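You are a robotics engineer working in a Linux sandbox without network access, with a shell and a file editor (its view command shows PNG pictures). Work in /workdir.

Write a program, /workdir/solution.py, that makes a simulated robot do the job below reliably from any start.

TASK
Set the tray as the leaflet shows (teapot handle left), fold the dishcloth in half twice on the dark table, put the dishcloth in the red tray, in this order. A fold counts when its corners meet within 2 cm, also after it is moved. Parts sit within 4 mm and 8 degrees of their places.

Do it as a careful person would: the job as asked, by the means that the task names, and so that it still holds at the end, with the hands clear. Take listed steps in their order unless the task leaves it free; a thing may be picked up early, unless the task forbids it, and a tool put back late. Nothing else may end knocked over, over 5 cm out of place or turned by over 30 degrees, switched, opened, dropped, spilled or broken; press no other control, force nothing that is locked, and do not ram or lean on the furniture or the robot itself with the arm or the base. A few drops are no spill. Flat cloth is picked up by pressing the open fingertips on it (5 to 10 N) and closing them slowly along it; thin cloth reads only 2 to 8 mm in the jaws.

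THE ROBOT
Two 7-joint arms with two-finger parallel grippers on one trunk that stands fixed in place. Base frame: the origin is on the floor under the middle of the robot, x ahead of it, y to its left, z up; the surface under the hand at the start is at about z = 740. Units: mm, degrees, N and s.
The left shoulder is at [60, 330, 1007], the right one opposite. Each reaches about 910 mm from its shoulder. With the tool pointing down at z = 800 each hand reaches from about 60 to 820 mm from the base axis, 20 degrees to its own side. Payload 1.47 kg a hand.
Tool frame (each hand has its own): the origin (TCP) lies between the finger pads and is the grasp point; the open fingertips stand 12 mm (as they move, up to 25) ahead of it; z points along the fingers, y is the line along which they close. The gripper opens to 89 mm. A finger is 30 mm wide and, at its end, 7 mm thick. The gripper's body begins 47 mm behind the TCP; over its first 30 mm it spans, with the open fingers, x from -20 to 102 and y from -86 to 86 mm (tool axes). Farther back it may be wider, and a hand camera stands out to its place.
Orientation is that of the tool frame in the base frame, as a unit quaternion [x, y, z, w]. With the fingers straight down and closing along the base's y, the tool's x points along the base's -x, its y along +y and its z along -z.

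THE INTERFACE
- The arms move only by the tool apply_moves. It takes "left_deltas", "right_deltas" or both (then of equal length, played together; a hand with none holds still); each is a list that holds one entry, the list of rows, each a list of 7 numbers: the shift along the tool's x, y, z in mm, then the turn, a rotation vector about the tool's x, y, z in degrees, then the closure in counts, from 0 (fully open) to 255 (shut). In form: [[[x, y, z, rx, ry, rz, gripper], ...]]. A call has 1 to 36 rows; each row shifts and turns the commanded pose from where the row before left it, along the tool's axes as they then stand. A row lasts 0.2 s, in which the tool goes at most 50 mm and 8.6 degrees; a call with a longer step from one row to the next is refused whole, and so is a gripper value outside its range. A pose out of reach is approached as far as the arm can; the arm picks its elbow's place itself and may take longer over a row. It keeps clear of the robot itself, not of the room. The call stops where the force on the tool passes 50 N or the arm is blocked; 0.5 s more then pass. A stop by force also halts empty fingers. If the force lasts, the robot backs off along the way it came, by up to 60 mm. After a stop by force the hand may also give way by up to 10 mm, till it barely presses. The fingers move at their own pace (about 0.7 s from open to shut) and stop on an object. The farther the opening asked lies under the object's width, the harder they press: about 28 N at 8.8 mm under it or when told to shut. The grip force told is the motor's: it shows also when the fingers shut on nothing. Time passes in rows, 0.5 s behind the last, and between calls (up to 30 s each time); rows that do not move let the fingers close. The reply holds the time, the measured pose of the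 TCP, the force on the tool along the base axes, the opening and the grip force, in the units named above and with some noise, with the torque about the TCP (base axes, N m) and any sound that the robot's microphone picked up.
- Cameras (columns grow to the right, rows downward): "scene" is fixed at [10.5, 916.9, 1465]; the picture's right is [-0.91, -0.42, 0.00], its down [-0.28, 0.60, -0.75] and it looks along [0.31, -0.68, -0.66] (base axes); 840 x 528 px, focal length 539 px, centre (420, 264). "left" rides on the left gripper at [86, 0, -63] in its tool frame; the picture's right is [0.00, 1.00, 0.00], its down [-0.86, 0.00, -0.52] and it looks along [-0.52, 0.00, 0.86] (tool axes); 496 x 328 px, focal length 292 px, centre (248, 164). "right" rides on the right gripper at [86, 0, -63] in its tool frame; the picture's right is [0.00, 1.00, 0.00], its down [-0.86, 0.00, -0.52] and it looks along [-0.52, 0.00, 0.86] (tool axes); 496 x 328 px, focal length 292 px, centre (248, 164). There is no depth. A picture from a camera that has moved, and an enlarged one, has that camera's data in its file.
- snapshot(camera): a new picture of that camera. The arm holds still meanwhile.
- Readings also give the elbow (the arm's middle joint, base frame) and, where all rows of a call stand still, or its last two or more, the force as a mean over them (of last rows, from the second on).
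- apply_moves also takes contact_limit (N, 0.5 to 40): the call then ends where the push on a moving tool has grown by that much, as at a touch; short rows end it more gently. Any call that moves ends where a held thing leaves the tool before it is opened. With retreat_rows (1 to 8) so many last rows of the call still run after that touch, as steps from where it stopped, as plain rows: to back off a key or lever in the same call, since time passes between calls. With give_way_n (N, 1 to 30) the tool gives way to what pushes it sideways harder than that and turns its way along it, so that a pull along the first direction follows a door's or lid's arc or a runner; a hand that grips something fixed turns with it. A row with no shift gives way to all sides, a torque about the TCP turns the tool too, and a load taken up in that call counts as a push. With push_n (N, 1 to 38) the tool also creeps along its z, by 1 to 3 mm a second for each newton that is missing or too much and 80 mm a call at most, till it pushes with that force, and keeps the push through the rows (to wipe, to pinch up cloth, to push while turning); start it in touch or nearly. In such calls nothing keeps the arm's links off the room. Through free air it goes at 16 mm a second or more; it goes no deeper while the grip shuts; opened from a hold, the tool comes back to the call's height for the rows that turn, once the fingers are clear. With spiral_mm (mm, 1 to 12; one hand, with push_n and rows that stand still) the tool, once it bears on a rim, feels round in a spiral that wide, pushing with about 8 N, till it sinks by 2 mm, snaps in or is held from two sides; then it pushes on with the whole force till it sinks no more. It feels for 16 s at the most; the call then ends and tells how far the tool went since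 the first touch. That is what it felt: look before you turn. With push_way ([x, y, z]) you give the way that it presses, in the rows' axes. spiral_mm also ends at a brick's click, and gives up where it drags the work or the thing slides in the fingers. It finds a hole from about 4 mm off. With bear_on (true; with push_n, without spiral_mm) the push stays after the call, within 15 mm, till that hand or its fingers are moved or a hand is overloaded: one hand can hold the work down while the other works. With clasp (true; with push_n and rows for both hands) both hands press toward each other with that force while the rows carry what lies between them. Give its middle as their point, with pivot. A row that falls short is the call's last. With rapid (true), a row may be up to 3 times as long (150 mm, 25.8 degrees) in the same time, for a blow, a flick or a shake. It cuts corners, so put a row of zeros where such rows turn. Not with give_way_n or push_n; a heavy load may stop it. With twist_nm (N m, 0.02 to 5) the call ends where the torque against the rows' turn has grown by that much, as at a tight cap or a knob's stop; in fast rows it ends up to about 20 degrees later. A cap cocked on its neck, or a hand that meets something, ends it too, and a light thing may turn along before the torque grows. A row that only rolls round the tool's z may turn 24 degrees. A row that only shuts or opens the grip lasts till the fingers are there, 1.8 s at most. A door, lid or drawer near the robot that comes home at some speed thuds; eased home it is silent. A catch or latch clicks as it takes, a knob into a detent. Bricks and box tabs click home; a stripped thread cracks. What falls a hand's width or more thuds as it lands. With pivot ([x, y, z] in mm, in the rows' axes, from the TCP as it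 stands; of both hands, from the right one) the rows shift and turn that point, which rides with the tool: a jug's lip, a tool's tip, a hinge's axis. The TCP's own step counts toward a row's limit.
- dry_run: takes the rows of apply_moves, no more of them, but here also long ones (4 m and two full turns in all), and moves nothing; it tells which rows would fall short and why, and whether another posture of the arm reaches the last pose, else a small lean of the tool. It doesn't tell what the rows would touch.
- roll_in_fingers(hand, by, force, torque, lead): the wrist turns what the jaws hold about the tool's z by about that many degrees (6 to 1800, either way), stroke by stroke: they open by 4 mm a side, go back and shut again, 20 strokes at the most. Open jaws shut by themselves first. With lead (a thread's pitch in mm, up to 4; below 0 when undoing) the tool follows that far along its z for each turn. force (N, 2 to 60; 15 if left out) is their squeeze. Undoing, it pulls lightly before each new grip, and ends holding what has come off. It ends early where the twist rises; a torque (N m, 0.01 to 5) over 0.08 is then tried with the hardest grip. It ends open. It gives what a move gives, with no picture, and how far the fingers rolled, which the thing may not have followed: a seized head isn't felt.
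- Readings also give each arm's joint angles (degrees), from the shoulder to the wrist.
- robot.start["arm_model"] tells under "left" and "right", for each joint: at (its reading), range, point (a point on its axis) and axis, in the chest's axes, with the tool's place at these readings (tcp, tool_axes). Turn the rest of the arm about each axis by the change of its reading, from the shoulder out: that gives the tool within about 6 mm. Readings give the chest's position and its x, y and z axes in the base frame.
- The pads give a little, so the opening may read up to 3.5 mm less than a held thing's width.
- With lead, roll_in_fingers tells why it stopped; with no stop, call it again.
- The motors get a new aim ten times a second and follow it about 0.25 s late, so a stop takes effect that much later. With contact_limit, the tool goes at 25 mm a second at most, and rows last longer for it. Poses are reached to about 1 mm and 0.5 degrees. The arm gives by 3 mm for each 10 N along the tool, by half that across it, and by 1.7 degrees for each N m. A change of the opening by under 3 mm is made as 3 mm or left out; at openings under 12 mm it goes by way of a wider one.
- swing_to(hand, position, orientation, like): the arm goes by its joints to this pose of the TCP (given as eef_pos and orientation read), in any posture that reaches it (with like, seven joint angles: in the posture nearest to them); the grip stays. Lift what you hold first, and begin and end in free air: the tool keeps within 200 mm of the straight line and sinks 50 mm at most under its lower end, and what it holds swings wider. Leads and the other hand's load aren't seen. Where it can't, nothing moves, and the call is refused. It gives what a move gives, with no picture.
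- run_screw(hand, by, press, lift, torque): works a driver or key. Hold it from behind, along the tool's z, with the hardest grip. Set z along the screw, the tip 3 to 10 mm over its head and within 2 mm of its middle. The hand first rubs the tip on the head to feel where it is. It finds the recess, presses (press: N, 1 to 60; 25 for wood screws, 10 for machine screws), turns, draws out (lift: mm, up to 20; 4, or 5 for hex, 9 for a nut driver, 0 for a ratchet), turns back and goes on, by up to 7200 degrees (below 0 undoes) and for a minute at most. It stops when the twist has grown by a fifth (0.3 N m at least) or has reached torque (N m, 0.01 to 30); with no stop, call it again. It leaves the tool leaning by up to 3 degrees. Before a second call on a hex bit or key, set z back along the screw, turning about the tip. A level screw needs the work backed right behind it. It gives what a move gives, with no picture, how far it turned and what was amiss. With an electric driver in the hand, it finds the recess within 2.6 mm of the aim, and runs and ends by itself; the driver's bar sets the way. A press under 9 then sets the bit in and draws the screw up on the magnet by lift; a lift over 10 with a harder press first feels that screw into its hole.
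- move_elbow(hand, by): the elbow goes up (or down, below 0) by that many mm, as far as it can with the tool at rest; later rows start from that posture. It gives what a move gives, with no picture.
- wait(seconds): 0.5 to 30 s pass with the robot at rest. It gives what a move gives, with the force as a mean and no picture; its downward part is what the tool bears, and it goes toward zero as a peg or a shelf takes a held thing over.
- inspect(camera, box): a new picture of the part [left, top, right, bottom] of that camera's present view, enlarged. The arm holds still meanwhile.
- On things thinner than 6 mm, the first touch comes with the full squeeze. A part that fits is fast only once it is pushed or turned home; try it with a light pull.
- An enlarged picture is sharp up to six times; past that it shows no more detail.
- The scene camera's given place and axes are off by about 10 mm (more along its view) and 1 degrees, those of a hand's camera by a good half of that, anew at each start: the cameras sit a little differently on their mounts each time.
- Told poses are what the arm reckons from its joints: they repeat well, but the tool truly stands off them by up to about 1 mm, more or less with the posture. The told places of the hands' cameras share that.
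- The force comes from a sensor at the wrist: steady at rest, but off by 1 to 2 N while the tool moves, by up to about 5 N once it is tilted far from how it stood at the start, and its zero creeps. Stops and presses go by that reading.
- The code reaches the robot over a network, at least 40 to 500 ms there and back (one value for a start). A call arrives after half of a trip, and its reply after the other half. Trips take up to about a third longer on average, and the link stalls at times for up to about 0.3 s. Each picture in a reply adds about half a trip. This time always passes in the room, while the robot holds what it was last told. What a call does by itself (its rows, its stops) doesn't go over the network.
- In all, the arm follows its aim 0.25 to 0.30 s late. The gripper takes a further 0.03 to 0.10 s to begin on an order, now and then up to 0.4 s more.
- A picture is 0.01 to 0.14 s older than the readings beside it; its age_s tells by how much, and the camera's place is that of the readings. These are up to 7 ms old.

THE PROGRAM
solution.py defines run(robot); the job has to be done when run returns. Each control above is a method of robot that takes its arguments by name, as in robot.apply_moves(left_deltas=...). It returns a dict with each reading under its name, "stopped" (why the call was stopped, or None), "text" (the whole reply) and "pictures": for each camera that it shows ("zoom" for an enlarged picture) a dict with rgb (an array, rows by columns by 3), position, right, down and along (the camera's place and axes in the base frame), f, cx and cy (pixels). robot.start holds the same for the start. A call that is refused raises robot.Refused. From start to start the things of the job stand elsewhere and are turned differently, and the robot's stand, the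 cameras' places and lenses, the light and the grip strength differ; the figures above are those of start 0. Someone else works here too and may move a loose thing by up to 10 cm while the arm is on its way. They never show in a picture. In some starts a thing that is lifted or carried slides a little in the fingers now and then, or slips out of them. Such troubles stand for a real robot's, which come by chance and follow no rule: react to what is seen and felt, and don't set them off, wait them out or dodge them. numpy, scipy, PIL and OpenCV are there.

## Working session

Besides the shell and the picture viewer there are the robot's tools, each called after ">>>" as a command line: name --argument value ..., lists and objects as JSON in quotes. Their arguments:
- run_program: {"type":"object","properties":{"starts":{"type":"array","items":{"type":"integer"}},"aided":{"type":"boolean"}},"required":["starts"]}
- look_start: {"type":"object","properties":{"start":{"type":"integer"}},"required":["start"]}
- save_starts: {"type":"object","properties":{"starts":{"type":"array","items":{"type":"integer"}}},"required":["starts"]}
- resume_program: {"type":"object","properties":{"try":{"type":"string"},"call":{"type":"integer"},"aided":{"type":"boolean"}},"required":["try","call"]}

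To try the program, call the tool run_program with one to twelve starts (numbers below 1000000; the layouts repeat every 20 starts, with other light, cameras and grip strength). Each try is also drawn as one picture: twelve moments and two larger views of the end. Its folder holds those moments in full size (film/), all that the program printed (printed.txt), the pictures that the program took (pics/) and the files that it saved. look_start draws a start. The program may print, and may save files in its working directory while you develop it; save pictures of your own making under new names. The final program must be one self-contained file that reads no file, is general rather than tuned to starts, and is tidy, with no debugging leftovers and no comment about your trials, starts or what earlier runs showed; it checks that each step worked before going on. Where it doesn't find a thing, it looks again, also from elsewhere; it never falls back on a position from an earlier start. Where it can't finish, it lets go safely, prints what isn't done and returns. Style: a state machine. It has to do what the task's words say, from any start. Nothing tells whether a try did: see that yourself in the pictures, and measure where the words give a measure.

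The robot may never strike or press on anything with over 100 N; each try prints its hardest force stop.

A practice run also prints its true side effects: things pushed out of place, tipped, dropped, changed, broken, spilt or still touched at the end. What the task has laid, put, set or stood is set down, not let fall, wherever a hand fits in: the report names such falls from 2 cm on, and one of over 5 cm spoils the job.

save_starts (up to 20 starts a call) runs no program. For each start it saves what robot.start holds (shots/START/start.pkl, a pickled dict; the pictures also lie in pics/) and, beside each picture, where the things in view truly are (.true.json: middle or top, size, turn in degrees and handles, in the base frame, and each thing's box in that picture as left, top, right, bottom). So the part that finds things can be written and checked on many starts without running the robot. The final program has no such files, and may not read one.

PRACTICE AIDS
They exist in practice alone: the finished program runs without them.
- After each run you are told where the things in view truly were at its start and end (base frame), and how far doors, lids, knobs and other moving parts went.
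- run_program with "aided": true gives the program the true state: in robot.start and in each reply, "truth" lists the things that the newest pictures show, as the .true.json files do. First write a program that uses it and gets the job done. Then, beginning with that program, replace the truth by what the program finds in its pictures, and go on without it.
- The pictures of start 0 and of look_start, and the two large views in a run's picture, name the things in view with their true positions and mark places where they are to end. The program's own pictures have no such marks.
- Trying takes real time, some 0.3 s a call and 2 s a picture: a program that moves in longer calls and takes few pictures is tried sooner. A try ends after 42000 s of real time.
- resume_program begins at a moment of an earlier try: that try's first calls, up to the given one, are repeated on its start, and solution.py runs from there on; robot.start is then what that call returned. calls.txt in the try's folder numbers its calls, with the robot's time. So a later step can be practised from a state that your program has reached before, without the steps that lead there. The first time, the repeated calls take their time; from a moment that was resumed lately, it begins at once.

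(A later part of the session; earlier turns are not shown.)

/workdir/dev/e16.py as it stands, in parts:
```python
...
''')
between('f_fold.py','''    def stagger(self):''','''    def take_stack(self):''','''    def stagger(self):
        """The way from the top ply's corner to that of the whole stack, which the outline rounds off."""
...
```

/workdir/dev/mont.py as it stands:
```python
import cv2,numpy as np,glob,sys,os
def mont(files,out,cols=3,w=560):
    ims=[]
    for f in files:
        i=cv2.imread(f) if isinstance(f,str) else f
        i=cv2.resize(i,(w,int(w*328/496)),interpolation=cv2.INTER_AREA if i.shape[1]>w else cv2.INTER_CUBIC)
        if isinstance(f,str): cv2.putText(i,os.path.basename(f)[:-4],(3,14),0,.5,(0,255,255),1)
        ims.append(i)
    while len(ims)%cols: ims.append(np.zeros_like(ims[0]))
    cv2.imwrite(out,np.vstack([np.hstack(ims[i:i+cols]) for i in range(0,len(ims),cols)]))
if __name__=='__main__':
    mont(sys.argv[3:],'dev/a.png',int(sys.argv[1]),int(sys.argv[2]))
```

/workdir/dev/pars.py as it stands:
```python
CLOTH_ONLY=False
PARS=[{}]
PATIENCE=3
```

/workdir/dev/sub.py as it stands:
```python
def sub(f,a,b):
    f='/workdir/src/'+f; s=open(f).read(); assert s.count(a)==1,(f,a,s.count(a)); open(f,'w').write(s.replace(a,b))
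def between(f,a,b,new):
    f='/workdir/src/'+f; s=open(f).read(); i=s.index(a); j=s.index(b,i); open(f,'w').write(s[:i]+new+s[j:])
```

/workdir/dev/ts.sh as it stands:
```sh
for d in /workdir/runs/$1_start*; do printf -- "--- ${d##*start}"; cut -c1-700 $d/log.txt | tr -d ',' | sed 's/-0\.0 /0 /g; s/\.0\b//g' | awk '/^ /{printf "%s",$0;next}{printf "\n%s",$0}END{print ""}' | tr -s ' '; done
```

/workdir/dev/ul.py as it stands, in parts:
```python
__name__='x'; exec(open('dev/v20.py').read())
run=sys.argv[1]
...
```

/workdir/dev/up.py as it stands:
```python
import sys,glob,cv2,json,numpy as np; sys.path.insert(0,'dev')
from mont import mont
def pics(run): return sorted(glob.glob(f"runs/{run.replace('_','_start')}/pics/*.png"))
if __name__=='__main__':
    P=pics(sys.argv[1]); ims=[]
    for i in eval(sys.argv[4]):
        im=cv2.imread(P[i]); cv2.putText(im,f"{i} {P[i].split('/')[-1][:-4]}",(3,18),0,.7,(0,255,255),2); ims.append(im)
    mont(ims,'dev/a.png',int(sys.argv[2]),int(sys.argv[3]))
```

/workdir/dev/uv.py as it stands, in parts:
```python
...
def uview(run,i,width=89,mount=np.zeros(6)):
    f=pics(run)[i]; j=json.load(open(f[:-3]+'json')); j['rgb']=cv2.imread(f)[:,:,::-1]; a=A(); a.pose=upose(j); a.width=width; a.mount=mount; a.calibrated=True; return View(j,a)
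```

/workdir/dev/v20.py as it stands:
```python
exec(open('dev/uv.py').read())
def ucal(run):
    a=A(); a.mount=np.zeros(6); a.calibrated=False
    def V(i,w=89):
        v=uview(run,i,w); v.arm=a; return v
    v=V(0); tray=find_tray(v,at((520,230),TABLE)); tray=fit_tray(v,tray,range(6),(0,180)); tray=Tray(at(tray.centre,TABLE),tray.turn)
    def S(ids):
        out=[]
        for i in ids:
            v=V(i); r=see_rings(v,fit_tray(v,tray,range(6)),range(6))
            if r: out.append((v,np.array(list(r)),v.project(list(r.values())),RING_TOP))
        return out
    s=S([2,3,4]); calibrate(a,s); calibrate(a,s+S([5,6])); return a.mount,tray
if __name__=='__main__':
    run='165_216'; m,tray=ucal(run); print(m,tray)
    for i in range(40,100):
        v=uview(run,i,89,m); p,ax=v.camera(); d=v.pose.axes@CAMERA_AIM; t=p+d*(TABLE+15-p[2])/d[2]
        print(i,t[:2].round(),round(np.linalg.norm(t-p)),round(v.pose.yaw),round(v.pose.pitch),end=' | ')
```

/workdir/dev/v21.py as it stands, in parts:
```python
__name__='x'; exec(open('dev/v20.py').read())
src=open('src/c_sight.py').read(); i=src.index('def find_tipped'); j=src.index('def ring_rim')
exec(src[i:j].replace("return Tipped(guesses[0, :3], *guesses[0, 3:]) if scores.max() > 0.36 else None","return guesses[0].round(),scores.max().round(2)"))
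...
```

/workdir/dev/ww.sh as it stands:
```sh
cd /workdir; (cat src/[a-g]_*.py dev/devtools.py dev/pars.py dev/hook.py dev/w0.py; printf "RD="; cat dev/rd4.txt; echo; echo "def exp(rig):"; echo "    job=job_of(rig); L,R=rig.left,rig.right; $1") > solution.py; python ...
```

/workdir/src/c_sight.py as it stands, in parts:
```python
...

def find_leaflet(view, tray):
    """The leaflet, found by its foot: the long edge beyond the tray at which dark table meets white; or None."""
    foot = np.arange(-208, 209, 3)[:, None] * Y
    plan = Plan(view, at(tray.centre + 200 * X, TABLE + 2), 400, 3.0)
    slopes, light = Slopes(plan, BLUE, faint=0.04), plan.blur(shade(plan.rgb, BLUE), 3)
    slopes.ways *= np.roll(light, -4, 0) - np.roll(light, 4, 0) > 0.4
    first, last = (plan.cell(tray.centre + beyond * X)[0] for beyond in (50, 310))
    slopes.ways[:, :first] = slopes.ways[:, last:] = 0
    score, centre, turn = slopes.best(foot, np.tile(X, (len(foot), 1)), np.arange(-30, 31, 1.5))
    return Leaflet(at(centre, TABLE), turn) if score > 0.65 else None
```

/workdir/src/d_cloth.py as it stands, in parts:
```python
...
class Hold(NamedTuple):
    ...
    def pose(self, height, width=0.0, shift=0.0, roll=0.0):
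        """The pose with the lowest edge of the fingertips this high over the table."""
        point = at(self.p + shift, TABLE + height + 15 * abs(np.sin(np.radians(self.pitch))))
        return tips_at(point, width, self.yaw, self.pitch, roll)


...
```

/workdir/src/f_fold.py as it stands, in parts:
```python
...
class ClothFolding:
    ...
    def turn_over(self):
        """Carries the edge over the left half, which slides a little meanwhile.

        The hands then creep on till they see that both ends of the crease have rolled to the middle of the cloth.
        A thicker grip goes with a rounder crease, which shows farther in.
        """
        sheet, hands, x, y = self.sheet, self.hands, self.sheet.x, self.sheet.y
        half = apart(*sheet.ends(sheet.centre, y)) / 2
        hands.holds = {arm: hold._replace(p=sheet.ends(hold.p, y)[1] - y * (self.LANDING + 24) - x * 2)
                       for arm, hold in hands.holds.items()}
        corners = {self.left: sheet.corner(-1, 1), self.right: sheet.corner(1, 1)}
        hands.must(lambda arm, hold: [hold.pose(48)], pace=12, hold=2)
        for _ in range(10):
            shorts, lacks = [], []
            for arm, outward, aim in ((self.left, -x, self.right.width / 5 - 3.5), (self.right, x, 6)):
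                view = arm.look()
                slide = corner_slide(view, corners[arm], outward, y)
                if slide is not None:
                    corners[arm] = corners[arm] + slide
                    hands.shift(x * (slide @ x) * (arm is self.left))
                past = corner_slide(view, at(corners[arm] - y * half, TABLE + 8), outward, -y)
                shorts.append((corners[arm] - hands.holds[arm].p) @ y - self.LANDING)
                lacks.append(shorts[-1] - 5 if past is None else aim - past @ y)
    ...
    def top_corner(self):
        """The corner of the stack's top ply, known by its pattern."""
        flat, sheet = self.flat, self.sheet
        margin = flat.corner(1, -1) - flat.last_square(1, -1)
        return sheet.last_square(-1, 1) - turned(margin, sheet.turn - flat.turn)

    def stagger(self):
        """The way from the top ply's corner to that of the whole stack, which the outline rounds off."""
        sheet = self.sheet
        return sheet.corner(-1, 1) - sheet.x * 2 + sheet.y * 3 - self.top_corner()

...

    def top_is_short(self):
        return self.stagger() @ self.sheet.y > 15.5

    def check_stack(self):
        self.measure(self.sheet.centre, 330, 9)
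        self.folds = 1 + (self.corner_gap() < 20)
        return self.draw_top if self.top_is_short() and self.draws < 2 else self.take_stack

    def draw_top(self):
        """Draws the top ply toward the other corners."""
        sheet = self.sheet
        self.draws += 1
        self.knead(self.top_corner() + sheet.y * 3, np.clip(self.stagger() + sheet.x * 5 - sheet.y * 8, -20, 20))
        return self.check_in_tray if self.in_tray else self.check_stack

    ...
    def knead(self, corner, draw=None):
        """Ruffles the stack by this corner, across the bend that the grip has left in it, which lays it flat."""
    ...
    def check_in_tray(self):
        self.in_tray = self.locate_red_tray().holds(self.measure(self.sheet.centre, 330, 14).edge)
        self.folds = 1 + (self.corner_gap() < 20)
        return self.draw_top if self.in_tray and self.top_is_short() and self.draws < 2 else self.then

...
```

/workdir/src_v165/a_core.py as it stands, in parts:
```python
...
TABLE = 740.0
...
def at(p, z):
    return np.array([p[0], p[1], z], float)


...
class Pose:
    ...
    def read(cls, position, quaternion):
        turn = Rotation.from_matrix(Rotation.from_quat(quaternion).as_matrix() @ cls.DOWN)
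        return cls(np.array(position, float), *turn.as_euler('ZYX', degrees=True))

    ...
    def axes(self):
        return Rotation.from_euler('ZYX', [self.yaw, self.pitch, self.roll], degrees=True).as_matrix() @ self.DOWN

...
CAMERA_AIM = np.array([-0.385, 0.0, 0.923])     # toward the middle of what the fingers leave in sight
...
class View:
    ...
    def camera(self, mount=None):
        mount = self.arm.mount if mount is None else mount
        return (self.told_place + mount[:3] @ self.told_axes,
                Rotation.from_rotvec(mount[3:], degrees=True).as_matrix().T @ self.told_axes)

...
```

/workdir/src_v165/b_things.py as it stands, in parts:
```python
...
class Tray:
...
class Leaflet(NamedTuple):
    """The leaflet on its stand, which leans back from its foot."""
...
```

View /workdir/runs/172_start207/z.png

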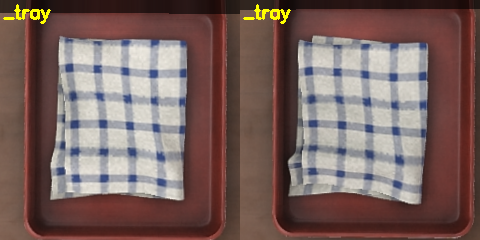

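```bash
cd /workdir && for d in runs/163_* runs/145_* runs/144_*; do [ -f $d/log.txt ] && grep -q STACK $d/log.txt && echo "${d##*start} $(grep -E '^( w |STACK| bw|_TRAY)' $d/log.txt | tail -5 | sed 's/ max \([0-9]*\) .*/ =\1/; s/([-0-9 ]*)//; s/ sh .*//' | tr '\n' ' ')"; done | cut -c1-150; sh dev/ww.sh "job.check_stack(); job.draw_top(); go(job.check_stack)"
```

```text
38  w 11.0 9.1 STACK 12 6 4|11 -8 7|13 -3 -2 =15  bw 4.2 _TRAY 11 1 3|10 -11 3|9 -8 -2 =15 
39  w 7.3 3.1 STACK 7 -4 5|4 -14 6|9 -1 -2 =16  bw 3.1 _TRAY 6 -5 5|4 -15 4|8 -4 -2 =16 
40  w 8.4 6.0 STACK 3 0 5|1 -12 7|11 -2 -2 =16  bw 3.6 _TRAY 16 -2 1|9 -12 6|8 -4 -2 =16 
43  w 11.5 12.5 STACK 5 -5 6|11 -12 7|10 -4 -2 =17  bw 3.2 _TRAY 4 -4 5|8 -12 6|9 -4 -2 =15 
44 STACK 7 5 6|3 -14 7|7 -5 -2 =19  bw 3.1 STACK 6 3 8|0 -17 6|5 -8 -2 =20  bw 3.1 _TRAY 17 6 7|13 -13 7|9 -7 -2 =19 
45  w 7.9 4.0 STACK 10 3 7|9 -14 9|13 -3 -1 =18  bw 3.5 _TRAY 7 0 6|7 -14 4|11 -5 -2 =16 
46 STACK 8 1 9|16 -13 7|13 0 -1 =21  bw 3.5 STACK 6 1 7|10 -13 4|12 1 -1 =16  bw 4.0 _TRAY 8 -2 6|10 -14 6|10 -5 -2 =18 
49  w 8.0 12.7 STACK 3 -3 8|4 -12 9|13 -3 -1 =16  bw 3.6 _TRAY 0 -4 5|-1 -14 4|4 -6 -2 =14 
50  w 8.4 12.0 STACK 4 -1 8|3 -10 8|12 -3 -1 =14  bw 3.6 _TRAY 2 -3 6|-1 -14 8|7 -5 -2 =16 
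51  w 8.4 13.3 STACK 2 -5 8|8 -11 7|13 -3 -1 =15  bw 3.4 _TRAY 4 -5 7|2 -13 7|12 -5 -2 =15 
20  w 6.5 5.8 STACK 0 1 7|3 -12 8|12 -2 -2 =16  bw 3.6 _TRAY 1 -4 5|2 -16 7|11 -3 -2 =18 
22 STACK 3 3 15|1 -5 12|13 -1 0 =18  bw 6.4 STACK 1 0 15|-2 -11 13|13 -1 0 =22  bw 2.8 _TRAY 3 2 13|2 -13 6|12 -2 -1 =17 
23  w 6.5 13.2 STACK 2 3 9|6 -6 8|13 -1 -1 =15  bw 4.1 _TRAY 4 -3 7|7 -12 6|10 -5 -2 =15 
24  w 8.4 13.2 STACK 2 -4 9|6 -10 8|11 -2 -1 =14  bw 4.4 _TRAY 3 -4 7|8 -12 7|9 -5 -2 =16 
26  w 6.4 10.0 STACK 18 22 2|15 10 4|8 -1 -2 =28  bw 6.8 _TRAY 13 5 4|9 -6 6|8 -3 -2 =14 
30  w 6.8 8.8 STACK 5 12 8|9 -2 6|12 -1 -1 =17 STACK 4 11 8|8 -3 5|11 -2 -1 =17  bw 2.4 _TRAY 3 1 18|-5 -19 5|9 -4 -2 =25 
33  w 6.9 4.8 STACK 1 3 13|-4 -14 7|12 0 -1 =22  bw 2.8 _TRAY 8 1 7|2 -15 4|11 -2 -2 =17 
34  w 8.3 12.7 STACK 8 3 6|9 -2 7|11 -5 -2 =12  bw 4.7 _TRAY 12 -3 3|11 -8 5|8 -7 -1 =14 
36  w 6.4 3.6 STACK 3 -1 6|4 -10 7|11 -2 -2 =13  bw 4.0 _TRAY 3 -3 4|3 -15 4|9 -4 -2 =15 
37  w 6.0 3.2 STACK -6 -6 7|-8 -15 9|14 -3 -1 =26  bw 4.4 _TRAY -4 -9 5|-6 -18 6|11 -5 -2 =22 
59  w 9.3 10.2 STACK -5 -5 6|7 -10 7|11 -3 -2 =18  bw 3.8 _TRAY -1 -6 6|6 -13 6|10 -5 -2 =15 
66  w 6.8 9.6 STACK -2 -2 7|2 -12 6|13 -2 -2 =17  bw 3.6 _TRAY 1 -4 7|4 -16 7|10 -5 -2 =17 
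70  w 7.6 4.8 STACK 13 3 9|15 -7 11|11 -3 -1 =19  bw 4.4 _TRAY 15 -1 3|14 -10 2|8 -8 -2 =17 
71  w 8.1 13.2 STACK -2 2 8|2 -8 7|12 -3 -1 =17  bw 3.3 _TRAY -2 -3 5|2 -15 6|12 -3 -2 =17 
75  w 6.8 5.3 STACK -2 -5 4|-2 -16 5|12 -1 -1 =21  bw 3.1 _TRAY 0 -6 6|0 -16 6|10 -4 -2 =17 
77  w 5.9 3.5 STACK 11 -3 4|9 -11 5|14 -3 -1 =15  bw 3.8 _TRAY 8 -4 5|8 -11 8|11 -5 -2 =15 
90  w 8.4 4.8 STACK 12 -1 9|14 -18 9|10 -2 -2 =24  bw 2.4 _TRAY 12 -2 4|8 -17 7|9 -5 -2 =20 
97  w 8.5 3.2 STACK 2 -5 8|4 -14 10|13 -3 -1 =17  bw 4.0 _TRAY 2 -5 8|1 -13 6|8 -6 -2 =14 
```

>>> resume_program --try "166_start202" --call 265 --aided true

```text
start 202: the program ran to its end; ended at 567 s after 43 calls; force stops 0; side effects: none; picture: runs/174_start202/film.png
truly, at the start (base frame, mm): clay teapot middle [375.0, 211.0, 772.0], turned -2.0 degrees; tea strainer middle [344.0, 62.0, 758.0], turned 84.0 degrees; teapot lid middle [353.0, -33.0, 756.0], turned 116.0 degrees; green tea caddy middle [441.0, 55.0, 775.0], turned 96.0 degrees; caddy lid middle [507.0, -53.0, 750.0], turned 87.0 degrees; tasting cup middle [590.0, 319.0, 765.0], turned 133.0 degrees; tasting cup middle [591.0, 432.0, 765.0], turned -9.0 degrees; tasting cup middle [502.0, 367.0, 765.0], turned 27.0 degrees; tasting cup middle [339.0, 375.0, 765.0], turned -117.0 degrees; dishcloth middle [491.0, -248.0, 741.0], its own corners [[317.0, -104.0, 741.0], [314.0, -377.0, 741.0], [657.0, -386.0, 741.0], [660.0, -112.0, 742.0]], 100% lying open; dark table top [630.0, -100.0, 740.0], turned -90.0 degrees; towel basket top [500.0, -500.0, 745.0], turned -90.0 degrees; bamboo tea tray middle [585.0, 125.0, 748.0], turned -90.0 degrees; tea tray leaflet middle [826.0, 163.0, 873.0], turned -94.0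 degrees
truly, at the end (base frame, mm): clay teapot middle [633.0, 172.0, 780.0], turned 179.0 degrees; tea strainer middle [619.0, 146.0, 796.0], turned 104.0 degrees; teapot lid middle [620.0, 146.0, 823.0], turned -174.0 degrees; green tea caddy middle [626.0, 37.0, 783.0], turned 86.0 degrees; caddy lid middle [626.0, 37.0, 814.0], turned 138.0 degrees; tasting cup middle [533.0, 30.0, 773.0], turned 102.0 degrees; tasting cup middle [533.0, 158.0, 773.0], turned -69.0 degrees; tasting cup middle [533.0, 93.0, 773.0], turned -74.0 degrees; tasting cup middle [533.0, 221.0, 773.0], turned -38.0 degrees; dishcloth middle [503.0, -503.0, 749.0], its own corners [[417.0, -433.0, 748.0], [424.0, -436.0, 752.0], [427.0, -446.0, 753.0], [427.0, -438.0, 746.0]], 28% lying open; dark table top [630.0, -100.0, 740.0], turned -90.0 degrees; towel basket top [500.0, -500.0, 745.0], turned -90.0 degrees; red tray middle [500.0, -500.0, 755.0], turned -90.0 degrees; bamboo tea tray middle [585.0, 125.0, 748.0], turned -90.0 degrees
```

```bash
cd /workdir && sh dev/ts.sh 174
```

```text
--- 202
STACK 5 -3 9|10 -19 4|11 -3 -2 max 21 21 sz 174 140 st -8 19 gap 21
STACK(2 1) 4 -3 7|10 -12 5|11 -3 -2 max 16 15 sz 175 139 st -7 13 gap 15 bw 3.6 laid 6 -4 8|9 -14 8|10 -5 -2
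_TRAY(1 -1) 7 -3 4|10 -13 5|10 -5 -2 max 17 16 sz 172 140 st -8 13 gap 16
```

```bash
cd /workdir && cat > dev/e17.py <<'E'
import sys; sys.path.insert(0,'dev')
from sub import *
sub('f_fold.py','''    def top_is_short(self):
        return self.stagger() @ self.sheet.y > 15.5
''','''    def top_is_short(self, by=16):
        """Whether the top ply ends short of the others. It seems very short where its last squares don't show."""
        return by < self.stagger() @ self.sheet.y < 38
''')
sub('f_fold.py','''self.draw_top if self.top_is_short() and self.draws < 2 else self.take_stack''','''self.draw_top if self.top_is_short(20 if self.draws else 16) and self.draws < 2 else self.take_stack''')
sub('f_fold.py','''self.in_tray and self.top_is_short() and''','''self.in_tray and self.top_is_short(20) and''')
sub('f_fold.py','''        self.knead(self.top_corner() + sheet.y * 3, np.clip(self.stagger() + sheet.x * 5 - sheet.y * 8, -20, 20))
''','''        across, along = self.stagger() @ sheet.x + 4, self.stagger() @ sheet.y - 8
        self.knead(self.top_corner() + sheet.y * 3, sheet.x * np.clip(across, -8, 8) + sheet.y * min(along, 20))
''')
sub('f_fold.py','''        A thicker grip goes with a rounder crease, which shows farther in.
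''','')
sub('f_fold.py','(self.left, -x, self.right.width / 5 - 3.5)','(self.left, -x, -1.2)')
E
python3 dev/e17.py; sh dev/rel.sh && awk 'length>120' solution.py | wc -l
```

```text
0
```

>>> run_program --starts '[220,221,227,228,232,233,234,235,237,238,239,242]'

```text
start 220: the program ran to its end; ended at 579 s after 285 calls; force stops 0; side effects: none; picture: runs/175_start220/film.png
truly, at the start (base frame, mm): clay teapot middle [306.0, 307.0, 772.0], turned 4.0 degrees; tea strainer middle [249.0, 138.0, 758.0], turned 90.0 degrees; teapot lid middle [247.0, 55.0, 756.0], turned 78.0 degrees; green tea caddy middle [328.0, 167.0, 775.0], turned 87.0 degrees; caddy lid middle [338.0, 66.0, 750.0], turned 70.0 degrees; tasting cup middle [541.0, 436.0, 765.0], turned 134.0 degrees; tasting cup middle [256.0, 472.0, 765.0], turned -59.0 degrees; tasting cup middle [371.0, 447.0, 765.0], turned 74.0 degrees; tasting cup middle [432.0, 537.0, 765.0], turned -119.0 degrees; dishcloth middle [378.0, -134.0, 741.0], its own corners [[205.0, 13.0, 741.0], [200.0, -261.0, 741.0], [543.0, -273.0, 741.0], [548.0, 1.0, 742.0]], 100% lying open; dark table top [530.0, 0.0, 740.0], turned -90.0 degrees; towel basket top [400.0, -400.0, 745.0], turned -90.0 degrees; bamboo tea tray middle [485.0, 225.0, 748.0], turned -90.0 degrees; tea tray leaflet middle [755.0, 148.0, 873.0], turned -90.0 degrees
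truly, at the end (base frame, mm): clay teapot middle [533.0, 272.0, 780.0], turned 179.0 degrees; tea strainer middle [520.0, 244.0, 796.0], turned 99.0 degrees; teapot lid middle [521.0, 244.0, 823.0], turned 138.0 degrees; green tea caddy middle [525.0, 137.0, 783.0], turned 81.0 degrees; caddy lid middle [525.0, 137.0, 814.0], turned 80.0 degrees; tasting cup middle [433.0, 194.0, 773.0], turned 24.0 degrees; tasting cup middle [434.0, 257.0, 773.0], turned 142.0 degrees; tasting cup middle [433.0, 129.0, 773.0], turned 24.0 degrees; tasting cup middle [434.0, 321.0, 773.0], turned -59.0 degrees; dishcloth middle [400.0, -404.0, 749.0], its own corners [[314.0, -338.0, 748.0], [317.0, -341.0, 755.0], [316.0, -352.0, 756.0], [322.0, -342.0, 746.0]], 28% lying open; dark table top [530.0, 0.0, 740.0], turned -90.0 degrees; towel basket top [400.0, -400.0, 745.0], turned -90.0 degrees; red tray middle [400.0, -400.0, 755.0], turned -90.0 degrees; bamboo tea tray middle [485.0, 225.0, 748.0], turned -90.0 degrees
Done.

start 221: the program ran to its end; ended at 559 s after 318 calls; force stops 0; side effects: none; picture: runs/175_start221/film.png
truly, at the start (base frame, mm): clay teapot middle [367.0, 294.0, 772.0], turned 1.0 degrees; tea strainer middle [361.0, 162.0, 758.0], turned 104.0 degrees; teapot lid middle [327.0, 77.0, 756.0], turned 90.0 degrees; green tea caddy middle [452.0, 164.0, 775.0], turned 94.0 degrees; caddy lid middle [431.0, 60.0, 750.0], turned 97.0 degrees; tasting cup middle [380.0, 542.0, 765.0], turned 46.0 degrees; tasting cup middle [772.0, 397.0, 765.0], turned 54.0 degrees; tasting cup middle [527.0, 416.0, 765.0], turned 47.0 degrees; tasting cup middle [376.0, 451.0, 765.0], turned -14.0 degrees; dishcloth middle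 [466.0, -130.0, 741.0], its own corners [[286.0, 7.0, 741.0], [295.0, -266.0, 741.0], [638.0, -261.0, 741.0], [629.0, 12.0, 742.0]], 100% lying open; dark table top [630.0, 0.0, 740.0], turned -90.0 degrees; towel basket top [500.0, -400.0, 745.0], turned -90.0 degrees; bamboo tea tray middle [585.0, 225.0, 748.0], turned -90.0 degrees; tea tray leaflet middle [824.0, 121.0, 873.0], turned -94.0 degrees
truly, at the end (base frame, mm): clay teapot middle [632.0, 271.0, 780.0], turned 179.0 degrees; teapot lid middle [620.0, 245.0, 823.0], turned 121.0 degrees; green tea caddy middle [625.0, 136.0, 783.0], turned 74.0 degrees; caddy lid middle [625.0, 136.0, 814.0], turned 117.0 degrees; tasting cup middle [533.0, 321.0, 773.0], turned 107.0 degrees; tasting cup middle [533.0, 257.0, 773.0], turned 54.0 degrees; tasting cup middle [533.0, 129.0, 773.0], turned 17.0 degrees; tasting cup middle [533.0, 193.0, 773.0], turned -135.0 degrees; dishcloth middle [497.0, -399.0, 749.0], its own corners [[405.0, -339.0, 747.0], [411.0, -340.0, 755.0], [414.0, -348.0, 754.0], [418.0, -341.0, 746.0]], 28% lying open; dark table top [630.0, 0.0, 740.0], turned -90.0 degrees; towel basket top [500.0, -400.0, 745.0], turned -90.0 degrees; red tray middle [500.0, -400.0, 755.0], turned -90.0 degrees; bamboo tea tray middle [585.0, 225.0, 748.0], turned -90.0 degrees
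Done.

start 227: the program ran to its end; ended at 639 s after 306 calls; force stops 0; side effects: none; picture: runs/175_start227/film.png
truly, at the start (base frame, mm): clay teapot middle [389.0, 343.0, 772.0], turned -6.0 degrees; tea strainer middle [338.0, 209.0, 758.0], turned 98.0 degrees; teapot lid middle [331.0, 126.0, 756.0], turned 94.0 degrees; green tea caddy middle [435.0, 199.0, 775.0], turned 83.0 degrees; caddy lid middle [452.0, 122.0, 750.0], turned 83.0 degrees; tasting cup middle [645.0, 489.0, 765.0], turned 62.0 degrees; tasting cup middle [624.0, 588.0, 765.0], turned 146.0 degrees; tasting cup middle [429.0, 483.0, 765.0], turned -67.0 degrees; tasting cup middle [451.0, 575.0, 765.0], turned -150.0 degrees; dishcloth middle [532.0, -86.0, 741.0], its own corners [[365.0, 67.0, 741.0], [349.0, -206.0, 741.0], [691.0, -232.0, 741.0], [707.0, 41.0, 742.0]], 100% lying open; dark table top [630.0, 50.0, 740.0], turned -90.0 degrees; towel basket top [500.0, -350.0, 745.0], turned -90.0 degrees; bamboo tea tray middle [585.0, 275.0, 748.0], turned -90.0 degrees; red tray middle [500.0, -350.0, 755.0], turned -90.0 degrees; tea tray leaflet middle [849.0, 274.0, 873.0], turned -87.0 degrees
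truly, at the end (base frame, mm): clay teapot middle [631.0, 322.0, 780.0], turned -179.0 degrees; teapot lid middle [621.0, 296.0, 823.0], turned -165.0 degrees; green tea caddy middle [626.0, 188.0, 783.0], turned 64.0 degrees; caddy lid middle [626.0, 188.0, 814.0], turned 84.0 degrees; tasting cup middle [533.0, 244.0, 773.0], turned -88.0 degrees; tasting cup middle [533.0, 372.0, 773.0], turned -143.0 degrees; tasting cup middle [532.0, 180.0, 773.0], turned -106.0 degrees; tasting cup middle [533.0, 308.0, 773.0], turned -50.0 degrees; dishcloth middle [502.0, -351.0, 749.0], its own corners [[419.0, -279.0, 748.0], [422.0, -283.0, 756.0], [426.0, -291.0, 755.0], [426.0, -286.0, 746.0]], 27% lying open; towel basket top [500.0, -350.0, 745.0], turned -90.0 degrees; red tray middle [500.0, -350.0, 755.0], turned -90.0 degrees; bamboo tea tray middle [585.0, 275.0, 748.0], turned -90.0 degrees
Done.

start 228: the program ran to its end; ended at 578 s after 297 calls; force stops 0; side effects: none; picture: runs/175_start228/film.png
truly, at the start (base frame, mm): clay teapot middle [324.0, 327.0, 772.0], turned -3.0 degrees; tea strainer middle [302.0, 192.0, 758.0], turned 75.0 degrees; teapot lid middle [299.0, 106.0, 756.0], turned 96.0 degrees; green tea caddy middle [401.0, 210.0, 775.0], turned 91.0 degrees; caddy lid middle [417.0, 93.0, 750.0], turned -84.0 degrees; tasting cup middle [323.0, 465.0, 765.0], turned 72.0 degrees; tasting cup middle [492.0, 542.0, 765.0], turned -27.0 degrees; tasting cup middle [629.0, 555.0, 765.0], turned 134.0 degrees; tasting cup middle [429.0, 456.0, 765.0], turned -8.0 degrees; dishcloth middle [425.0, -88.0, 741.0], its own corners [[251.0, 57.0, 741.0], [248.0, -217.0, 741.0], [591.0, -227.0, 741.0], [594.0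, 47.0, 742.0]], 100% lying open; dark table top [580.0, 50.0, 740.0], turned -90.0 degrees; towel basket top [450.0, -350.0, 745.0], turned -90.0 degrees; red tray middle [450.0, -350.0, 755.0], turned -90.0 degrees; bamboo tea tray middle [535.0, 275.0, 748.0], turned -90.0 degrees
truly, at the end (base frame, mm): clay teapot middle [581.0, 321.0, 780.0], turned 178.0 degrees; teapot lid middle [569.0, 295.0, 823.0], turned 135.0 degrees; green tea caddy middle [575.0, 186.0, 783.0], turned 71.0 degrees; caddy lid middle [576.0, 186.0, 814.0], turned -115.0 degrees; tasting cup middle [482.0, 242.0, 773.0], turned -57.0 degrees; tasting cup middle [482.0, 307.0, 773.0], turned 74.0 degrees; tasting cup middle [482.0, 371.0, 773.0], turned 144.0 degrees; tasting cup middle [483.0, 178.0, 773.0], turned -48.0 degrees; dishcloth middle [445.0, -346.0, 749.0], its own corners [[356.0, -291.0, 748.0], [364.0, -273.0, 757.0], [359.0, -302.0, 755.0], [365.0, -295.0, 746.0]], 28% lying open; dark table top [580.0, 50.0, 740.0], turned -90.0 degrees; towel basket top [450.0, -350.0, 745.0], turned -90.0 degrees; red tray middle [450.0, -350.0, 755.0], turned -90.0 degrees; bamboo tea tray middle [535.0, 275.0, 748.0], turned -90.0 degrees; tea tray leaflet middle [762.0, 263.0, 873.0], turned -84.0 degrees
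Not done: the second fold's corners do not meet.

start 232: the program ran to its end; ended at 679 s after 314 calls; force stops 0; side effects: none; picture: runs/175_start232/film.png
truly, at the start (base frame, mm): clay teapot middle [309.0, 373.0, 772.0], turned -1.0 degrees; tea strainer middle [246.0, 188.0, 758.0], turned 69.0 degrees; teapot lid middle [267.0, 101.0, 756.0], turned 89.0 degrees; green tea caddy middle [342.0, 191.0, 775.0], turned 100.0 degrees; caddy lid middle [350.0, 109.0, 750.0], turned 85.0 degrees; tasting cup middle [265.0, 505.0, 765.0], turned 41.0 degrees; tasting cup middle [435.0, 468.0, 765.0], turned 103.0 degrees; tasting cup middle [454.0, 573.0, 765.0], turned -117.0 degrees; tasting cup middle [639.0, 484.0, 765.0], turned 52.0 degrees; dishcloth middle [370.0, -80.0, 741.0], its own corners [[199.0, 68.0, 741.0], [191.0, -205.0, 741.0], [533.0, -221.0, 741.0], [541.0, 53.0, 742.0]], 100% lying open; dark table top [530.0, 50.0, 740.0], turned -90.0 degrees; bamboo tea tray middle [485.0, 275.0, 748.0], turned -90.0 degrees; tea tray leaflet middle [752.0, 202.0, 873.0], turned -87.0 degrees; red tray middle [400.0, -350.0, 755.0], turned -90.0 degrees
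truly, at the end (base frame, mm): clay teapot middle [531.0, 322.0, 780.0], turned -179.0 degrees; teapot lid middle [520.0, 295.0, 823.0], turned 178.0 degrees; green tea caddy middle [526.0, 187.0, 783.0], turned 89.0 degrees; tasting cup middle [433.0, 244.0, 773.0], turned -100.0 degrees; tasting cup middle [433.0, 179.0, 773.0], turned 62.0 degrees; tasting cup middle [433.0, 308.0, 773.0], turned -17.0 degrees; tasting cup middle [433.0, 372.0, 773.0], turned 41.0 degrees; dishcloth middle [403.0, -355.0, 749.0], its own corners [[319.0, -284.0, 748.0], [322.0, -288.0, 755.0], [327.0, -294.0, 756.0], [326.0, -291.0, 746.0]], 28% lying open; dark table top [530.0, 50.0, 740.0], turned -90.0 degrees; towel basket top [400.0, -350.0, 745.0], turned -90.0 degrees; bamboo tea tray middle [485.0, 275.0, 748.0], turned -90.0 degrees; red tray middle [400.0, -350.0, 755.0], turned -90.0 degrees; tea tray leaflet middle [752.0, 202.0, 873.0], turned -87.0 degrees
Done.

start 233: the program ran to its end; ended at 766 s after 350 calls; force stops 0; side effects: none; picture: runs/175_start233/film.png
truly, at the start (base frame, mm): clay teapot middle [390.0, 189.0, 772.0], turned 8.0 degrees; tea strainer middle [340.0, 51.0, 758.0], turned 86.0 degrees; teapot lid middle [352.0, -31.0, 756.0], turned 77.0 degrees; green tea caddy middle [459.0, 329.0, 775.0], turned 45.0 degrees; caddy lid middle [443.0, -57.0, 750.0], turned 99.0 degrees; tasting cup middle [448.0, 44.0, 765.0], turned -40.0 degrees; tasting cup middle [720.0, 437.0, 765.0], turned 57.0 degrees; tasting cup middle [565.0, 303.0, 765.0], turned 85.0 degrees; tasting cup middle [360.0, 340.0, 765.0], turned -176.0 degrees; dishcloth middle [511.0, -225.0, 741.0], its own corners [[339.0, -79.0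, 741.0], [333.0, -352.0, 741.0], [676.0, -365.0, 741.0], [681.0, -92.0, 742.0]], 100% lying open; dark table top [630.0, -100.0, 740.0], turned -90.0 degrees; towel basket top [500.0, -500.0, 745.0], turned -90.0 degrees; bamboo tea tray middle [585.0, 125.0, 748.0], turned -90.0 degrees
truly, at the end (base frame, mm): clay teapot middle [632.0, 171.0, 780.0], turned 179.0 degrees; teapot lid middle [620.0, 145.0, 823.0], turned 112.0 degrees; green tea caddy middle [626.0, 37.0, 783.0], turned -5.0 degrees; caddy lid middle [626.0, 37.0, 814.0], turned 129.0 degrees; tasting cup middle [533.0, 29.0, 773.0], turned -30.0 degrees; tasting cup middle [533.0, 222.0, 773.0], turned 138.0 degrees; tasting cup middle [533.0, 93.0, 773.0], turned -16.0 degrees; tasting cup middle [532.0, 158.0, 773.0], turned 134.0 degrees; dishcloth middle [498.0, -502.0, 749.0], its own corners [[412.0, -432.0, 748.0], [415.0, -436.0, 754.0], [421.0, -444.0, 753.0], [421.0, -439.0, 746.0]], 27% lying open; dark table top [630.0, -100.0, 740.0], turned -90.0 degrees; towel basket top [500.0, -500.0, 745.0], turned -90.0 degrees; red tray middle [500.0, -500.0, 755.0], turned -90.0 degrees; red end cap middle [500.0, 685.0, 753.0], turned 90.0 degrees; orange offer flag middle [580.0, 700.0, 773.0], turned -90.0 degrees; red end cap middle [500.0, 740.0, 753.0], turned 90.0 degrees; bamboo tea tray middle [585.0, 125.0, 748.0], turned -90.0 degrees
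Done.

start 234: the program ran to its end; ended at 546 s after 312 calls; force stops 0; side effects: none; picture: runs/175_start234/film.png
truly, at the start (base frame, mm): clay teapot middle [271.0, 303.0, 772.0], turned 4.0 degrees; tea strainer middle [247.0, 175.0, 758.0], turned 94.0 degrees; teapot lid middle [251.0, 66.0, 756.0], turned 104.0 degrees; green tea caddy middle [336.0, 170.0, 775.0], turned 93.0 degrees; caddy lid middle [352.0, 74.0, 750.0], turned 79.0 degrees; tasting cup middle [304.0, 458.0, 765.0], turned 5.0 degrees; tasting cup middle [396.0, 458.0, 765.0], turned 99.0 degrees; tasting cup middle [492.0, 535.0, 765.0], turned 172.0 degrees; tasting cup middle [624.0, 448.0, 765.0], turned 69.0 degrees; dishcloth middle [389.0, -140.0, 741.0], its own corners [[216.0, 5.0, 741.0], [211.0, -268.0, 741.0], [554.0, -279.0, 741.0], [559.0, -6.0, 742.0]], 100% lying open; dark table top [530.0, 0.0, 740.0], turned -90.0 degrees; bamboo tea tray middle [485.0, 225.0, 748.0], turned -90.0 degrees; tea tray leaflet middle [719.0, 122.0, 873.0], turned -100.0 degrees
truly, at the end (base frame, mm): clay teapot middle [533.0, 272.0, 780.0], turned 179.0 degrees; tea strainer middle [520.0, 245.0, 796.0], turned 124.0 degrees; teapot lid middle [521.0, 245.0, 823.0], turned 174.0 degrees; green tea caddy middle [525.0, 137.0, 783.0], turned 63.0 degrees; caddy lid middle [525.0, 137.0, 814.0], turned 69.0 degrees; tasting cup middle [433.0, 194.0, 773.0], turned -125.0 degrees; tasting cup middle [432.0, 129.0, 773.0], turned 48.0 degrees; tasting cup middle [433.0, 320.0, 773.0], turned -127.0 degrees; tasting cup middle [432.0, 257.0, 773.0], turned -171.0 degrees; dishcloth middle [401.0, -401.0, 749.0], its own corners [[318.0, -334.0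, 748.0], [320.0, -337.0, 752.0], [319.0, -346.0, 752.0], [328.0, -337.0, 746.0]], 27% lying open; dark table top [530.0, 0.0, 740.0], turned -90.0 degrees; towel basket top [400.0, -400.0, 745.0], turned -90.0 degrees; red tray middle [400.0, -400.0, 755.0], turned -90.0 degrees; bamboo tea tray middle [485.0, 225.0, 748.0], turned -90.0 degrees
Done.

start 235: the program ran to its end; ended at 649 s after 338 calls; force stops 0; side effects: none; picture: runs/175_start235/film.png
truly, at the start (base frame, mm): clay teapot middle [361.0, 380.0, 772.0], turned 1.0 degrees; tea strainer middle [326.0, 255.0, 758.0], turned 90.0 degrees; teapot lid middle [287.0, 166.0, 756.0], turned 92.0 degrees; green tea caddy middle [311.0, 520.0, 775.0], turned 139.0 degrees; caddy lid middle [401.0, 169.0, 750.0], turned 104.0 degrees; tasting cup middle [461.0, 614.0, 765.0], turned -47.0 degrees; tasting cup middle [621.0, 515.0, 765.0], turned 72.0 degrees; tasting cup middle [395.0, 517.0, 765.0], turned 165.0 degrees; tasting cup middle [562.0, 624.0, 765.0], turned 100.0 degrees; dishcloth middle [487.0, -35.0, 741.0], its own corners [[323.0, 120.0, 741.0], [302.0, -152.0, 741.0], [644.0, -184.0, 741.0], [664.0, 89.0, 742.0]], 100% lying open; dark table top [580.0, 100.0, 740.0], turned -90.0 degrees; towel basket top [450.0, -300.0, 745.0], turned -90.0 degrees; bamboo tea tray middle [535.0, 325.0, 748.0], turned -90.0 degrees; tea tray leaflet middle [782.0, 252.0, 873.0], turned -87.0 degrees
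truly, at the end (base frame, mm): clay teapot middle [582.0, 372.0, 780.0], turned -179.0 degrees; teapot lid middle [570.0, 344.0, 823.0], turned 132.0 degrees; tasting cup middle [482.0, 357.0, 773.0], turned 44.0 degrees; tasting cup middle [483.0, 293.0, 773.0], turned -118.0 degrees; tasting cup middle [483.0, 229.0, 773.0], turned 125.0 degrees; tasting cup middle [483.0, 421.0, 773.0], turned 160.0 degrees; dishcloth middle [446.0, -307.0, 750.0], its own corners [[361.0, -247.0, 748.0], [363.0, -239.0, 751.0], [364.0, -254.0, 752.0], [369.0, -254.0, 746.0]], 28% lying open; towel basket top [450.0, -300.0, 745.0], turned -90.0 degrees; bamboo tea tray middle [535.0, 325.0, 748.0], turned -90.0 degrees; red tray middle [450.0, -300.0, 755.0], turned -90.0 degrees; tea tray leaflet middle [782.0, 252.0, 873.0], turned -87.0 degrees
Not done: the second fold's corners do not meet.

start 237: the program ran to its end; ended at 451 s after 214 calls; force stops 0; side effects: none; picture: runs/175_start237/film.png
truly, at the start (base frame, mm): clay teapot middle [320.0, 373.0, 772.0], turned 178.0 degrees; tea strainer middle [251.0, 240.0, 758.0], turned 31.0 degrees; teapot lid middle [259.0, 61.0, 756.0], turned 88.0 degrees; green tea caddy middle [299.0, 145.0, 775.0], turned 61.0 degrees; caddy lid middle [342.0, 68.0, 750.0], turned 90.0 degrees; tasting cup middle [366.0, 506.0, 765.0], turned -35.0 degrees; tasting cup middle [478.0, 514.0, 765.0], turned -155.0 degrees; tasting cup middle [459.0, 422.0, 765.0], turned -156.0 degrees; tasting cup middle [706.0, 375.0, 765.0], turned 77.0 degrees; dishcloth middle [437.0, -129.0, 741.0], its own corners [[260.0, 13.0, 741.0], [261.0, -261.0, 741.0], [605.0, -265.0, 741.0], [603.0, 9.0, 742.0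]], 100% lying open; dark table top [530.0, 0.0, 740.0], turned -90.0 degrees; towel basket top [400.0, -400.0, 745.0], turned -90.0 degrees; bamboo tea tray middle [485.0, 225.0, 748.0], turned -90.0 degrees; tea tray leaflet middle [718.0, 90.0, 873.0], turned -96.0 degrees; red tray middle [400.0, -400.0, 755.0], turned -90.0 degrees
truly, at the end (base frame, mm): clay teapot middle [328.0, 365.0, 772.0], turned 155.0 degrees; tea strainer middle [251.0, 240.0, 758.0], turned 31.0 degrees; teapot lid middle [259.0, 61.0, 756.0], turned 88.0 degrees; green tea caddy middle [299.0, 145.0, 775.0], turned 61.0 degrees; caddy lid middle [342.0, 68.0, 750.0], turned 90.0 degrees; tasting cup middle [366.0, 506.0, 765.0], turned -35.0 degrees; tasting cup middle [478.0, 514.0, 765.0], turned -155.0 degrees; tasting cup middle [459.0, 422.0, 765.0], turned -156.0 degrees; tasting cup middle [706.0, 375.0, 765.0], turned 77.0 degrees; dishcloth middle [437.0, -129.0, 741.0], its own corners [[260.0, 13.0, 741.0], [261.0, -261.0, 741.0], [605.0, -265.0, 741.0], [603.0, 9.0, 742.0]], 100% lying open; dark table top [530.0, 0.0, 740.0], turned -90.0 degrees; towel basket top [400.0, -400.0, 745.0], turned -90.0 degrees; red tray middle [400.0, -400.0, 755.0], turned -90.0 degrees; bamboo tea tray middle [485.0, 225.0, 748.0], turned -90.0 degrees
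survey: the cup does not stand where it was sought
find_leaflet: the leaflet was not found
find_leaflet: the leaflet was not found
carry: a move did not get through (stopped in row 13 (left hand): the held thing left the tool; the commanded pose is now the measured one)
park: the teapot had to be stood on a free spot
find_leaflet: the leaflet was not found
find_leaflet: the leaflet was not found
Not done: the teapot is not set; the strainer is not set; the teapot lid is not set; the caddy is not set; the caddy lid is not set; the cup is not set; the cup is not set; the cup is not set; the cup is not set; the first fold's corners do not meet; the second fold's corners do not meet; the dishcloth is not in the red tray.

start 238: the program ran to its end; ended at 563 s after 310 calls; force stops 0; side effects: none; picture: runs/175_start238/film.png
truly, at the start (base frame, mm): clay teapot middle [393.0, 223.0, 772.0], turned -93.0 degrees; tea strainer middle [355.0, 73.0, 758.0], turned 76.0 degrees; teapot lid middle [366.0, -45.0, 756.0], turned 94.0 degrees; green tea caddy middle [455.0, 119.0, 775.0], turned 0.0 degrees; caddy lid middle [442.0, -32.0, 750.0], turned 90.0 degrees; tasting cup middle [500.0, 327.0, 765.0], turned 2.0 degrees; tasting cup middle [337.0, 438.0, 765.0], turned -24.0 degrees; tasting cup middle [567.0, 440.0, 765.0], turned 68.0 degrees; tasting cup middle [484.0, 415.0, 765.0], turned -104.0 degrees; dishcloth middle [469.0, -234.0, 741.0], its own corners [[301.0, -83.0, 741.0], [287.0, -356.0, 741.0], [630.0, -379.0, 741.0], [643.0, -105.0, 742.0]], 100% lying open; dark table top [630.0, -100.0, 740.0], turned -90.0 degrees; towel basket top [500.0, -500.0, 745.0], turned -90.0 degrees; bamboo tea tray middle [585.0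, 125.0, 748.0], turned -90.0 degrees; red tray middle [500.0, -500.0, 755.0], turned -90.0 degrees; tea tray leaflet middle [824.0, 104.0, 873.0], turned -81.0 degrees
truly, at the end (base frame, mm): clay teapot middle [631.0, 171.0, 780.0], turned -179.0 degrees; teapot lid middle [620.0, 144.0, 823.0], turned 124.0 degrees; green tea caddy middle [626.0, 36.0, 783.0], turned -9.0 degrees; caddy lid middle [626.0, 36.0, 814.0], turned 91.0 degrees; tasting cup middle [533.0, 29.0, 773.0], turned -39.0 degrees; tasting cup middle [533.0, 221.0, 773.0], turned 46.0 degrees; tasting cup middle [533.0, 157.0, 773.0], turned 8.0 degrees; tasting cup middle [533.0, 92.0, 773.0], turned 146.0 degrees; dishcloth middle [497.0, -502.0, 749.0], its own corners [[410.0, -435.0, 748.0], [417.0, -438.0, 752.0], [417.0, -448.0, 753.0], [419.0, -440.0, 746.0]], 28% lying open; dark table top [630.0, -100.0, 740.0], turned -90.0 degrees; towel basket top [500.0, -500.0, 745.0], turned -90.0 degrees; red tray middle [500.0, -500.0, 755.0], turned -90.0 degrees; red end cap middle [500.0, 685.0, 753.0], turned 90.0 degrees; orange offer flag middle [580.0, 700.0, 773.0], turned -90.0 degrees; red end cap middle [500.0, 740.0, 753.0], turned 90.0 degrees; bamboo tea tray middle [585.0, 125.0, 748.0], turned -90.0 degrees
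Done.

start 239: the program ran to its end; ended at 654 s after 338 calls; force stops 0; side effects: none; picture: runs/175_start239/film.png
truly, at the start (base frame, mm): clay teapot middle [387.0, 286.0, 772.0], turned 165.0 degrees; tea strainer middle [362.0, 157.0, 758.0], turned 91.0 degrees; teapot lid middle [331.0, 69.0, 756.0], turned 98.0 degrees; green tea caddy middle [448.0, 158.0, 775.0], turned 94.0 degrees; caddy lid middle [415.0, 41.0, 750.0], turned -2.0 degrees; tasting cup middle [335.0, 411.0, 765.0], turned 88.0 degrees; tasting cup middle [352.0, 527.0, 765.0], turned -109.0 degrees; tasting cup middle [557.0, 455.0, 765.0], turned -63.0 degrees; tasting cup middle [702.0, 424.0, 765.0], turned -118.0 degrees; dishcloth middle [489.0, -125.0, 741.0], its own corners [[316.0, 20.0, 741.0], [311.0, -253.0, 741.0], [654.0, -264.0, 741.0], [659.0, 9.0, 742.0]], 100% lying open; dark table top [630.0, 0.0, 740.0], turned -90.0 degrees; towel basket top [500.0, -400.0, 745.0], turned -90.0 degrees; bamboo tea tray middle [585.0, 225.0, 748.0], turned -90.0 degrees; red tray middle [500.0, -400.0, 755.0], turned -90.0 degrees; tea tray leaflet middle [831.0, 120.0, 873.0], turned -86.0 degrees
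truly, at the end (base frame, mm): clay teapot middle [632.0, 272.0, 780.0], turned -180.0 degrees; teapot lid middle [621.0, 246.0, 823.0], turned 128.0 degrees; green tea caddy middle [626.0, 138.0, 783.0], turned 72.0 degrees; caddy lid middle [626.0, 137.0, 814.0], turned 15.0 degrees; tasting cup middle [533.0, 258.0, 773.0], turned 18.0 degrees; tasting cup middle [533.0, 321.0, 773.0], turned -48.0 degrees; tasting cup middle [533.0, 129.0, 773.0], turned -93.0 degrees; tasting cup middle [533.0, 194.0, 773.0], turned 73.0 degrees; dishcloth middle [499.0, -401.0, 749.0], its own corners [[414.0, -331.0, 748.0], [415.0, -336.0, 753.0], [426.0, -341.0, 755.0], [423.0, -337.0, 746.0]], 28% lying open; dark table top [630.0, 0.0, 740.0], turned -90.0 degrees; towel basket top [500.0, -400.0, 745.0], turned -90.0 degrees; red tray middle [500.0, -400.0, 755.0], turned -90.0 degrees; bamboo tea tray middle [585.0, 225.0, 748.0], turned -90.0 degrees
Done.

start 242: the program ran to its end; ended at 833 s after 416 calls; force stops 0; side effects: none; picture: runs/175_start242/film.png
truly, at the start (base frame, mm): clay teapot middle [375.0, 211.0, 772.0], turned -2.0 degrees; tea strainer middle [344.0, 62.0, 758.0], turned 84.0 degrees; teapot lid middle [353.0, -33.0, 756.0], turned 116.0 degrees; green tea caddy middle [441.0, 55.0, 775.0], turned 96.0 degrees; caddy lid middle [507.0, -53.0, 750.0], turned 87.0 degrees; tasting cup middle [590.0, 319.0, 765.0], turned 133.0 degrees; tasting cup middle [591.0, 432.0, 765.0], turned -9.0 degrees; tasting cup middle [502.0, 367.0, 765.0], turned 27.0 degrees; tasting cup middle [339.0, 375.0, 765.0], turned -117.0 degrees; dishcloth middle [491.0, -248.0, 741.0], its own corners [[317.0, -104.0, 741.0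], [314.0, -377.0, 741.0], [657.0, -386.0, 741.0], [660.0, -112.0, 742.0]], 100% lying open; dark table top [630.0, -100.0, 740.0], turned -90.0 degrees; towel basket top [500.0, -500.0, 745.0], turned -90.0 degrees; red tray middle [500.0, -500.0, 755.0], turned -90.0 degrees; bamboo tea tray middle [585.0, 125.0, 748.0], turned -90.0 degrees
truly, at the end (base frame, mm): clay teapot middle [631.0, 172.0, 780.0], turned -179.0 degrees; teapot lid middle [621.0, 145.0, 823.0], turned -174.0 degrees; green tea caddy middle [625.0, 37.0, 783.0], turned 86.0 degrees; caddy lid middle [626.0, 37.0, 814.0], turned 138.0 degrees; tasting cup middle [533.0, 30.0, 773.0], turned -30.0 degrees; tasting cup middle [533.0, 158.0, 776.0], turned 104.0 degrees; tasting cup middle [533.0, 93.0, 773.0], turned -73.0 degrees; tasting cup middle [534.0, 221.0, 773.0], turned -37.0 degrees; dishcloth middle [500.0, -502.0, 749.0], its own corners [[415.0, -433.0, 748.0], [419.0, -438.0, 754.0], [424.0, -443.0, 754.0], [423.0, -438.0, 746.0]], 28% lying open; dark table top [630.0, -100.0, 740.0], turned -90.0 degrees; towel basket top [500.0, -500.0, 745.0], turned -90.0 degrees; red tray middle [500.0, -500.0, 755.0], turned -90.0 degrees; red end cap middle [500.0, 685.0, 753.0], turned 90.0 degrees; orange offer flag middle [580.0, 700.0, 773.0], turned -90.0 degrees; red end cap middle [500.0, 740.0, 753.0], turned 90.0 degrees; bamboo tea tray middle [585.0, 125.0, 748.0], turned -90.0 degrees
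check: the teapot does not sit in its place
carry: a move did not get through (stopped in row 12 (left hand): the held thing left the tool; the commanded pose is now the measured one)
park: the cup had to be stood on a free spot
check: the cup does not sit in its place
Done.
```

```bash
cd /workdir && cat > dev/v25.py <<'E'
__name__='x'; exec(open('dev/v20.py').read())
src=open('src/c_sight.py').read(); i=src.index('def find_leaflet')
exec(src[i:].replace("return Leaflet(at(centre, TABLE), turn) if score > 0.65 else None","return centre[:2].round(),turn,round(float(score),2)"))
run='175_237'; m,tray=ucal(run); print(m.round(1),tray); ids=[]
for i in range(len(pics(run))):
    v=uview(run,i,89,m if i>4 else m*0); p,ax=v.camera(); d=v.pose.axes@CAMERA_AIM; t=p+d*(TABLE-p[2])/d[2]
    if np.linalg.norm(t-p)>500 and t[0]>560: print(i,t[:2].round(),find_leaflet(v,Tray(np.array([485.,225,740])))); ids.append(i)
E
python3 dev/v25.py | head -14
```

```text
[ 4.5  7.8 14.5  1.8 -0.7  0.4] Tray(centre=array([479., 228., 740.]), turn=0)
2 [ 737. -452.] (array([582., 161.]), np.float64(-6.0), 0.67)
4 [586. 202.] (array([627., 170.]), np.float64(-6.0), 0.67)
5 [596. 346.] (array([624., 104.]), np.float64(-6.0), 0.66)
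22 [579. 200.] (array([627., 131.]), np.float64(-6.0), 0.63)
23 [596. 352.] (array([624., 104.]), np.float64(-6.0), 0.65)
24 [596.  49.] (array([627., 122.]), np.float64(-6.0), 0.62)
25 [697. 220.] (array([627., 131.]), np.float64(-6.0), 0.64)
27 [577. 200.] (array([624., 104.]), np.float64(-6.0), 0.64)
28 [595. 349.] (array([624., 107.]), np.float64(-6.0), 0.64)
29 [594.  54.] (array([630., 131.]), np.float64(-6.0), 0.62)
30 [697. 220.] (array([627., 125.]), np.float64(-6.0), 0.61)
32 [578. 199.] (array([627., 116.]), np.float64(-6.0), 0.64)
33 [596. 353.] (array([630., 158.]), np.float64(-6.0), 0.65)
```

```bash
cd /workdir && python3 dev/up.py 175_237 4 496 "[0,1,2,3,22,23,24,25]"
```

```text
(no output)
```

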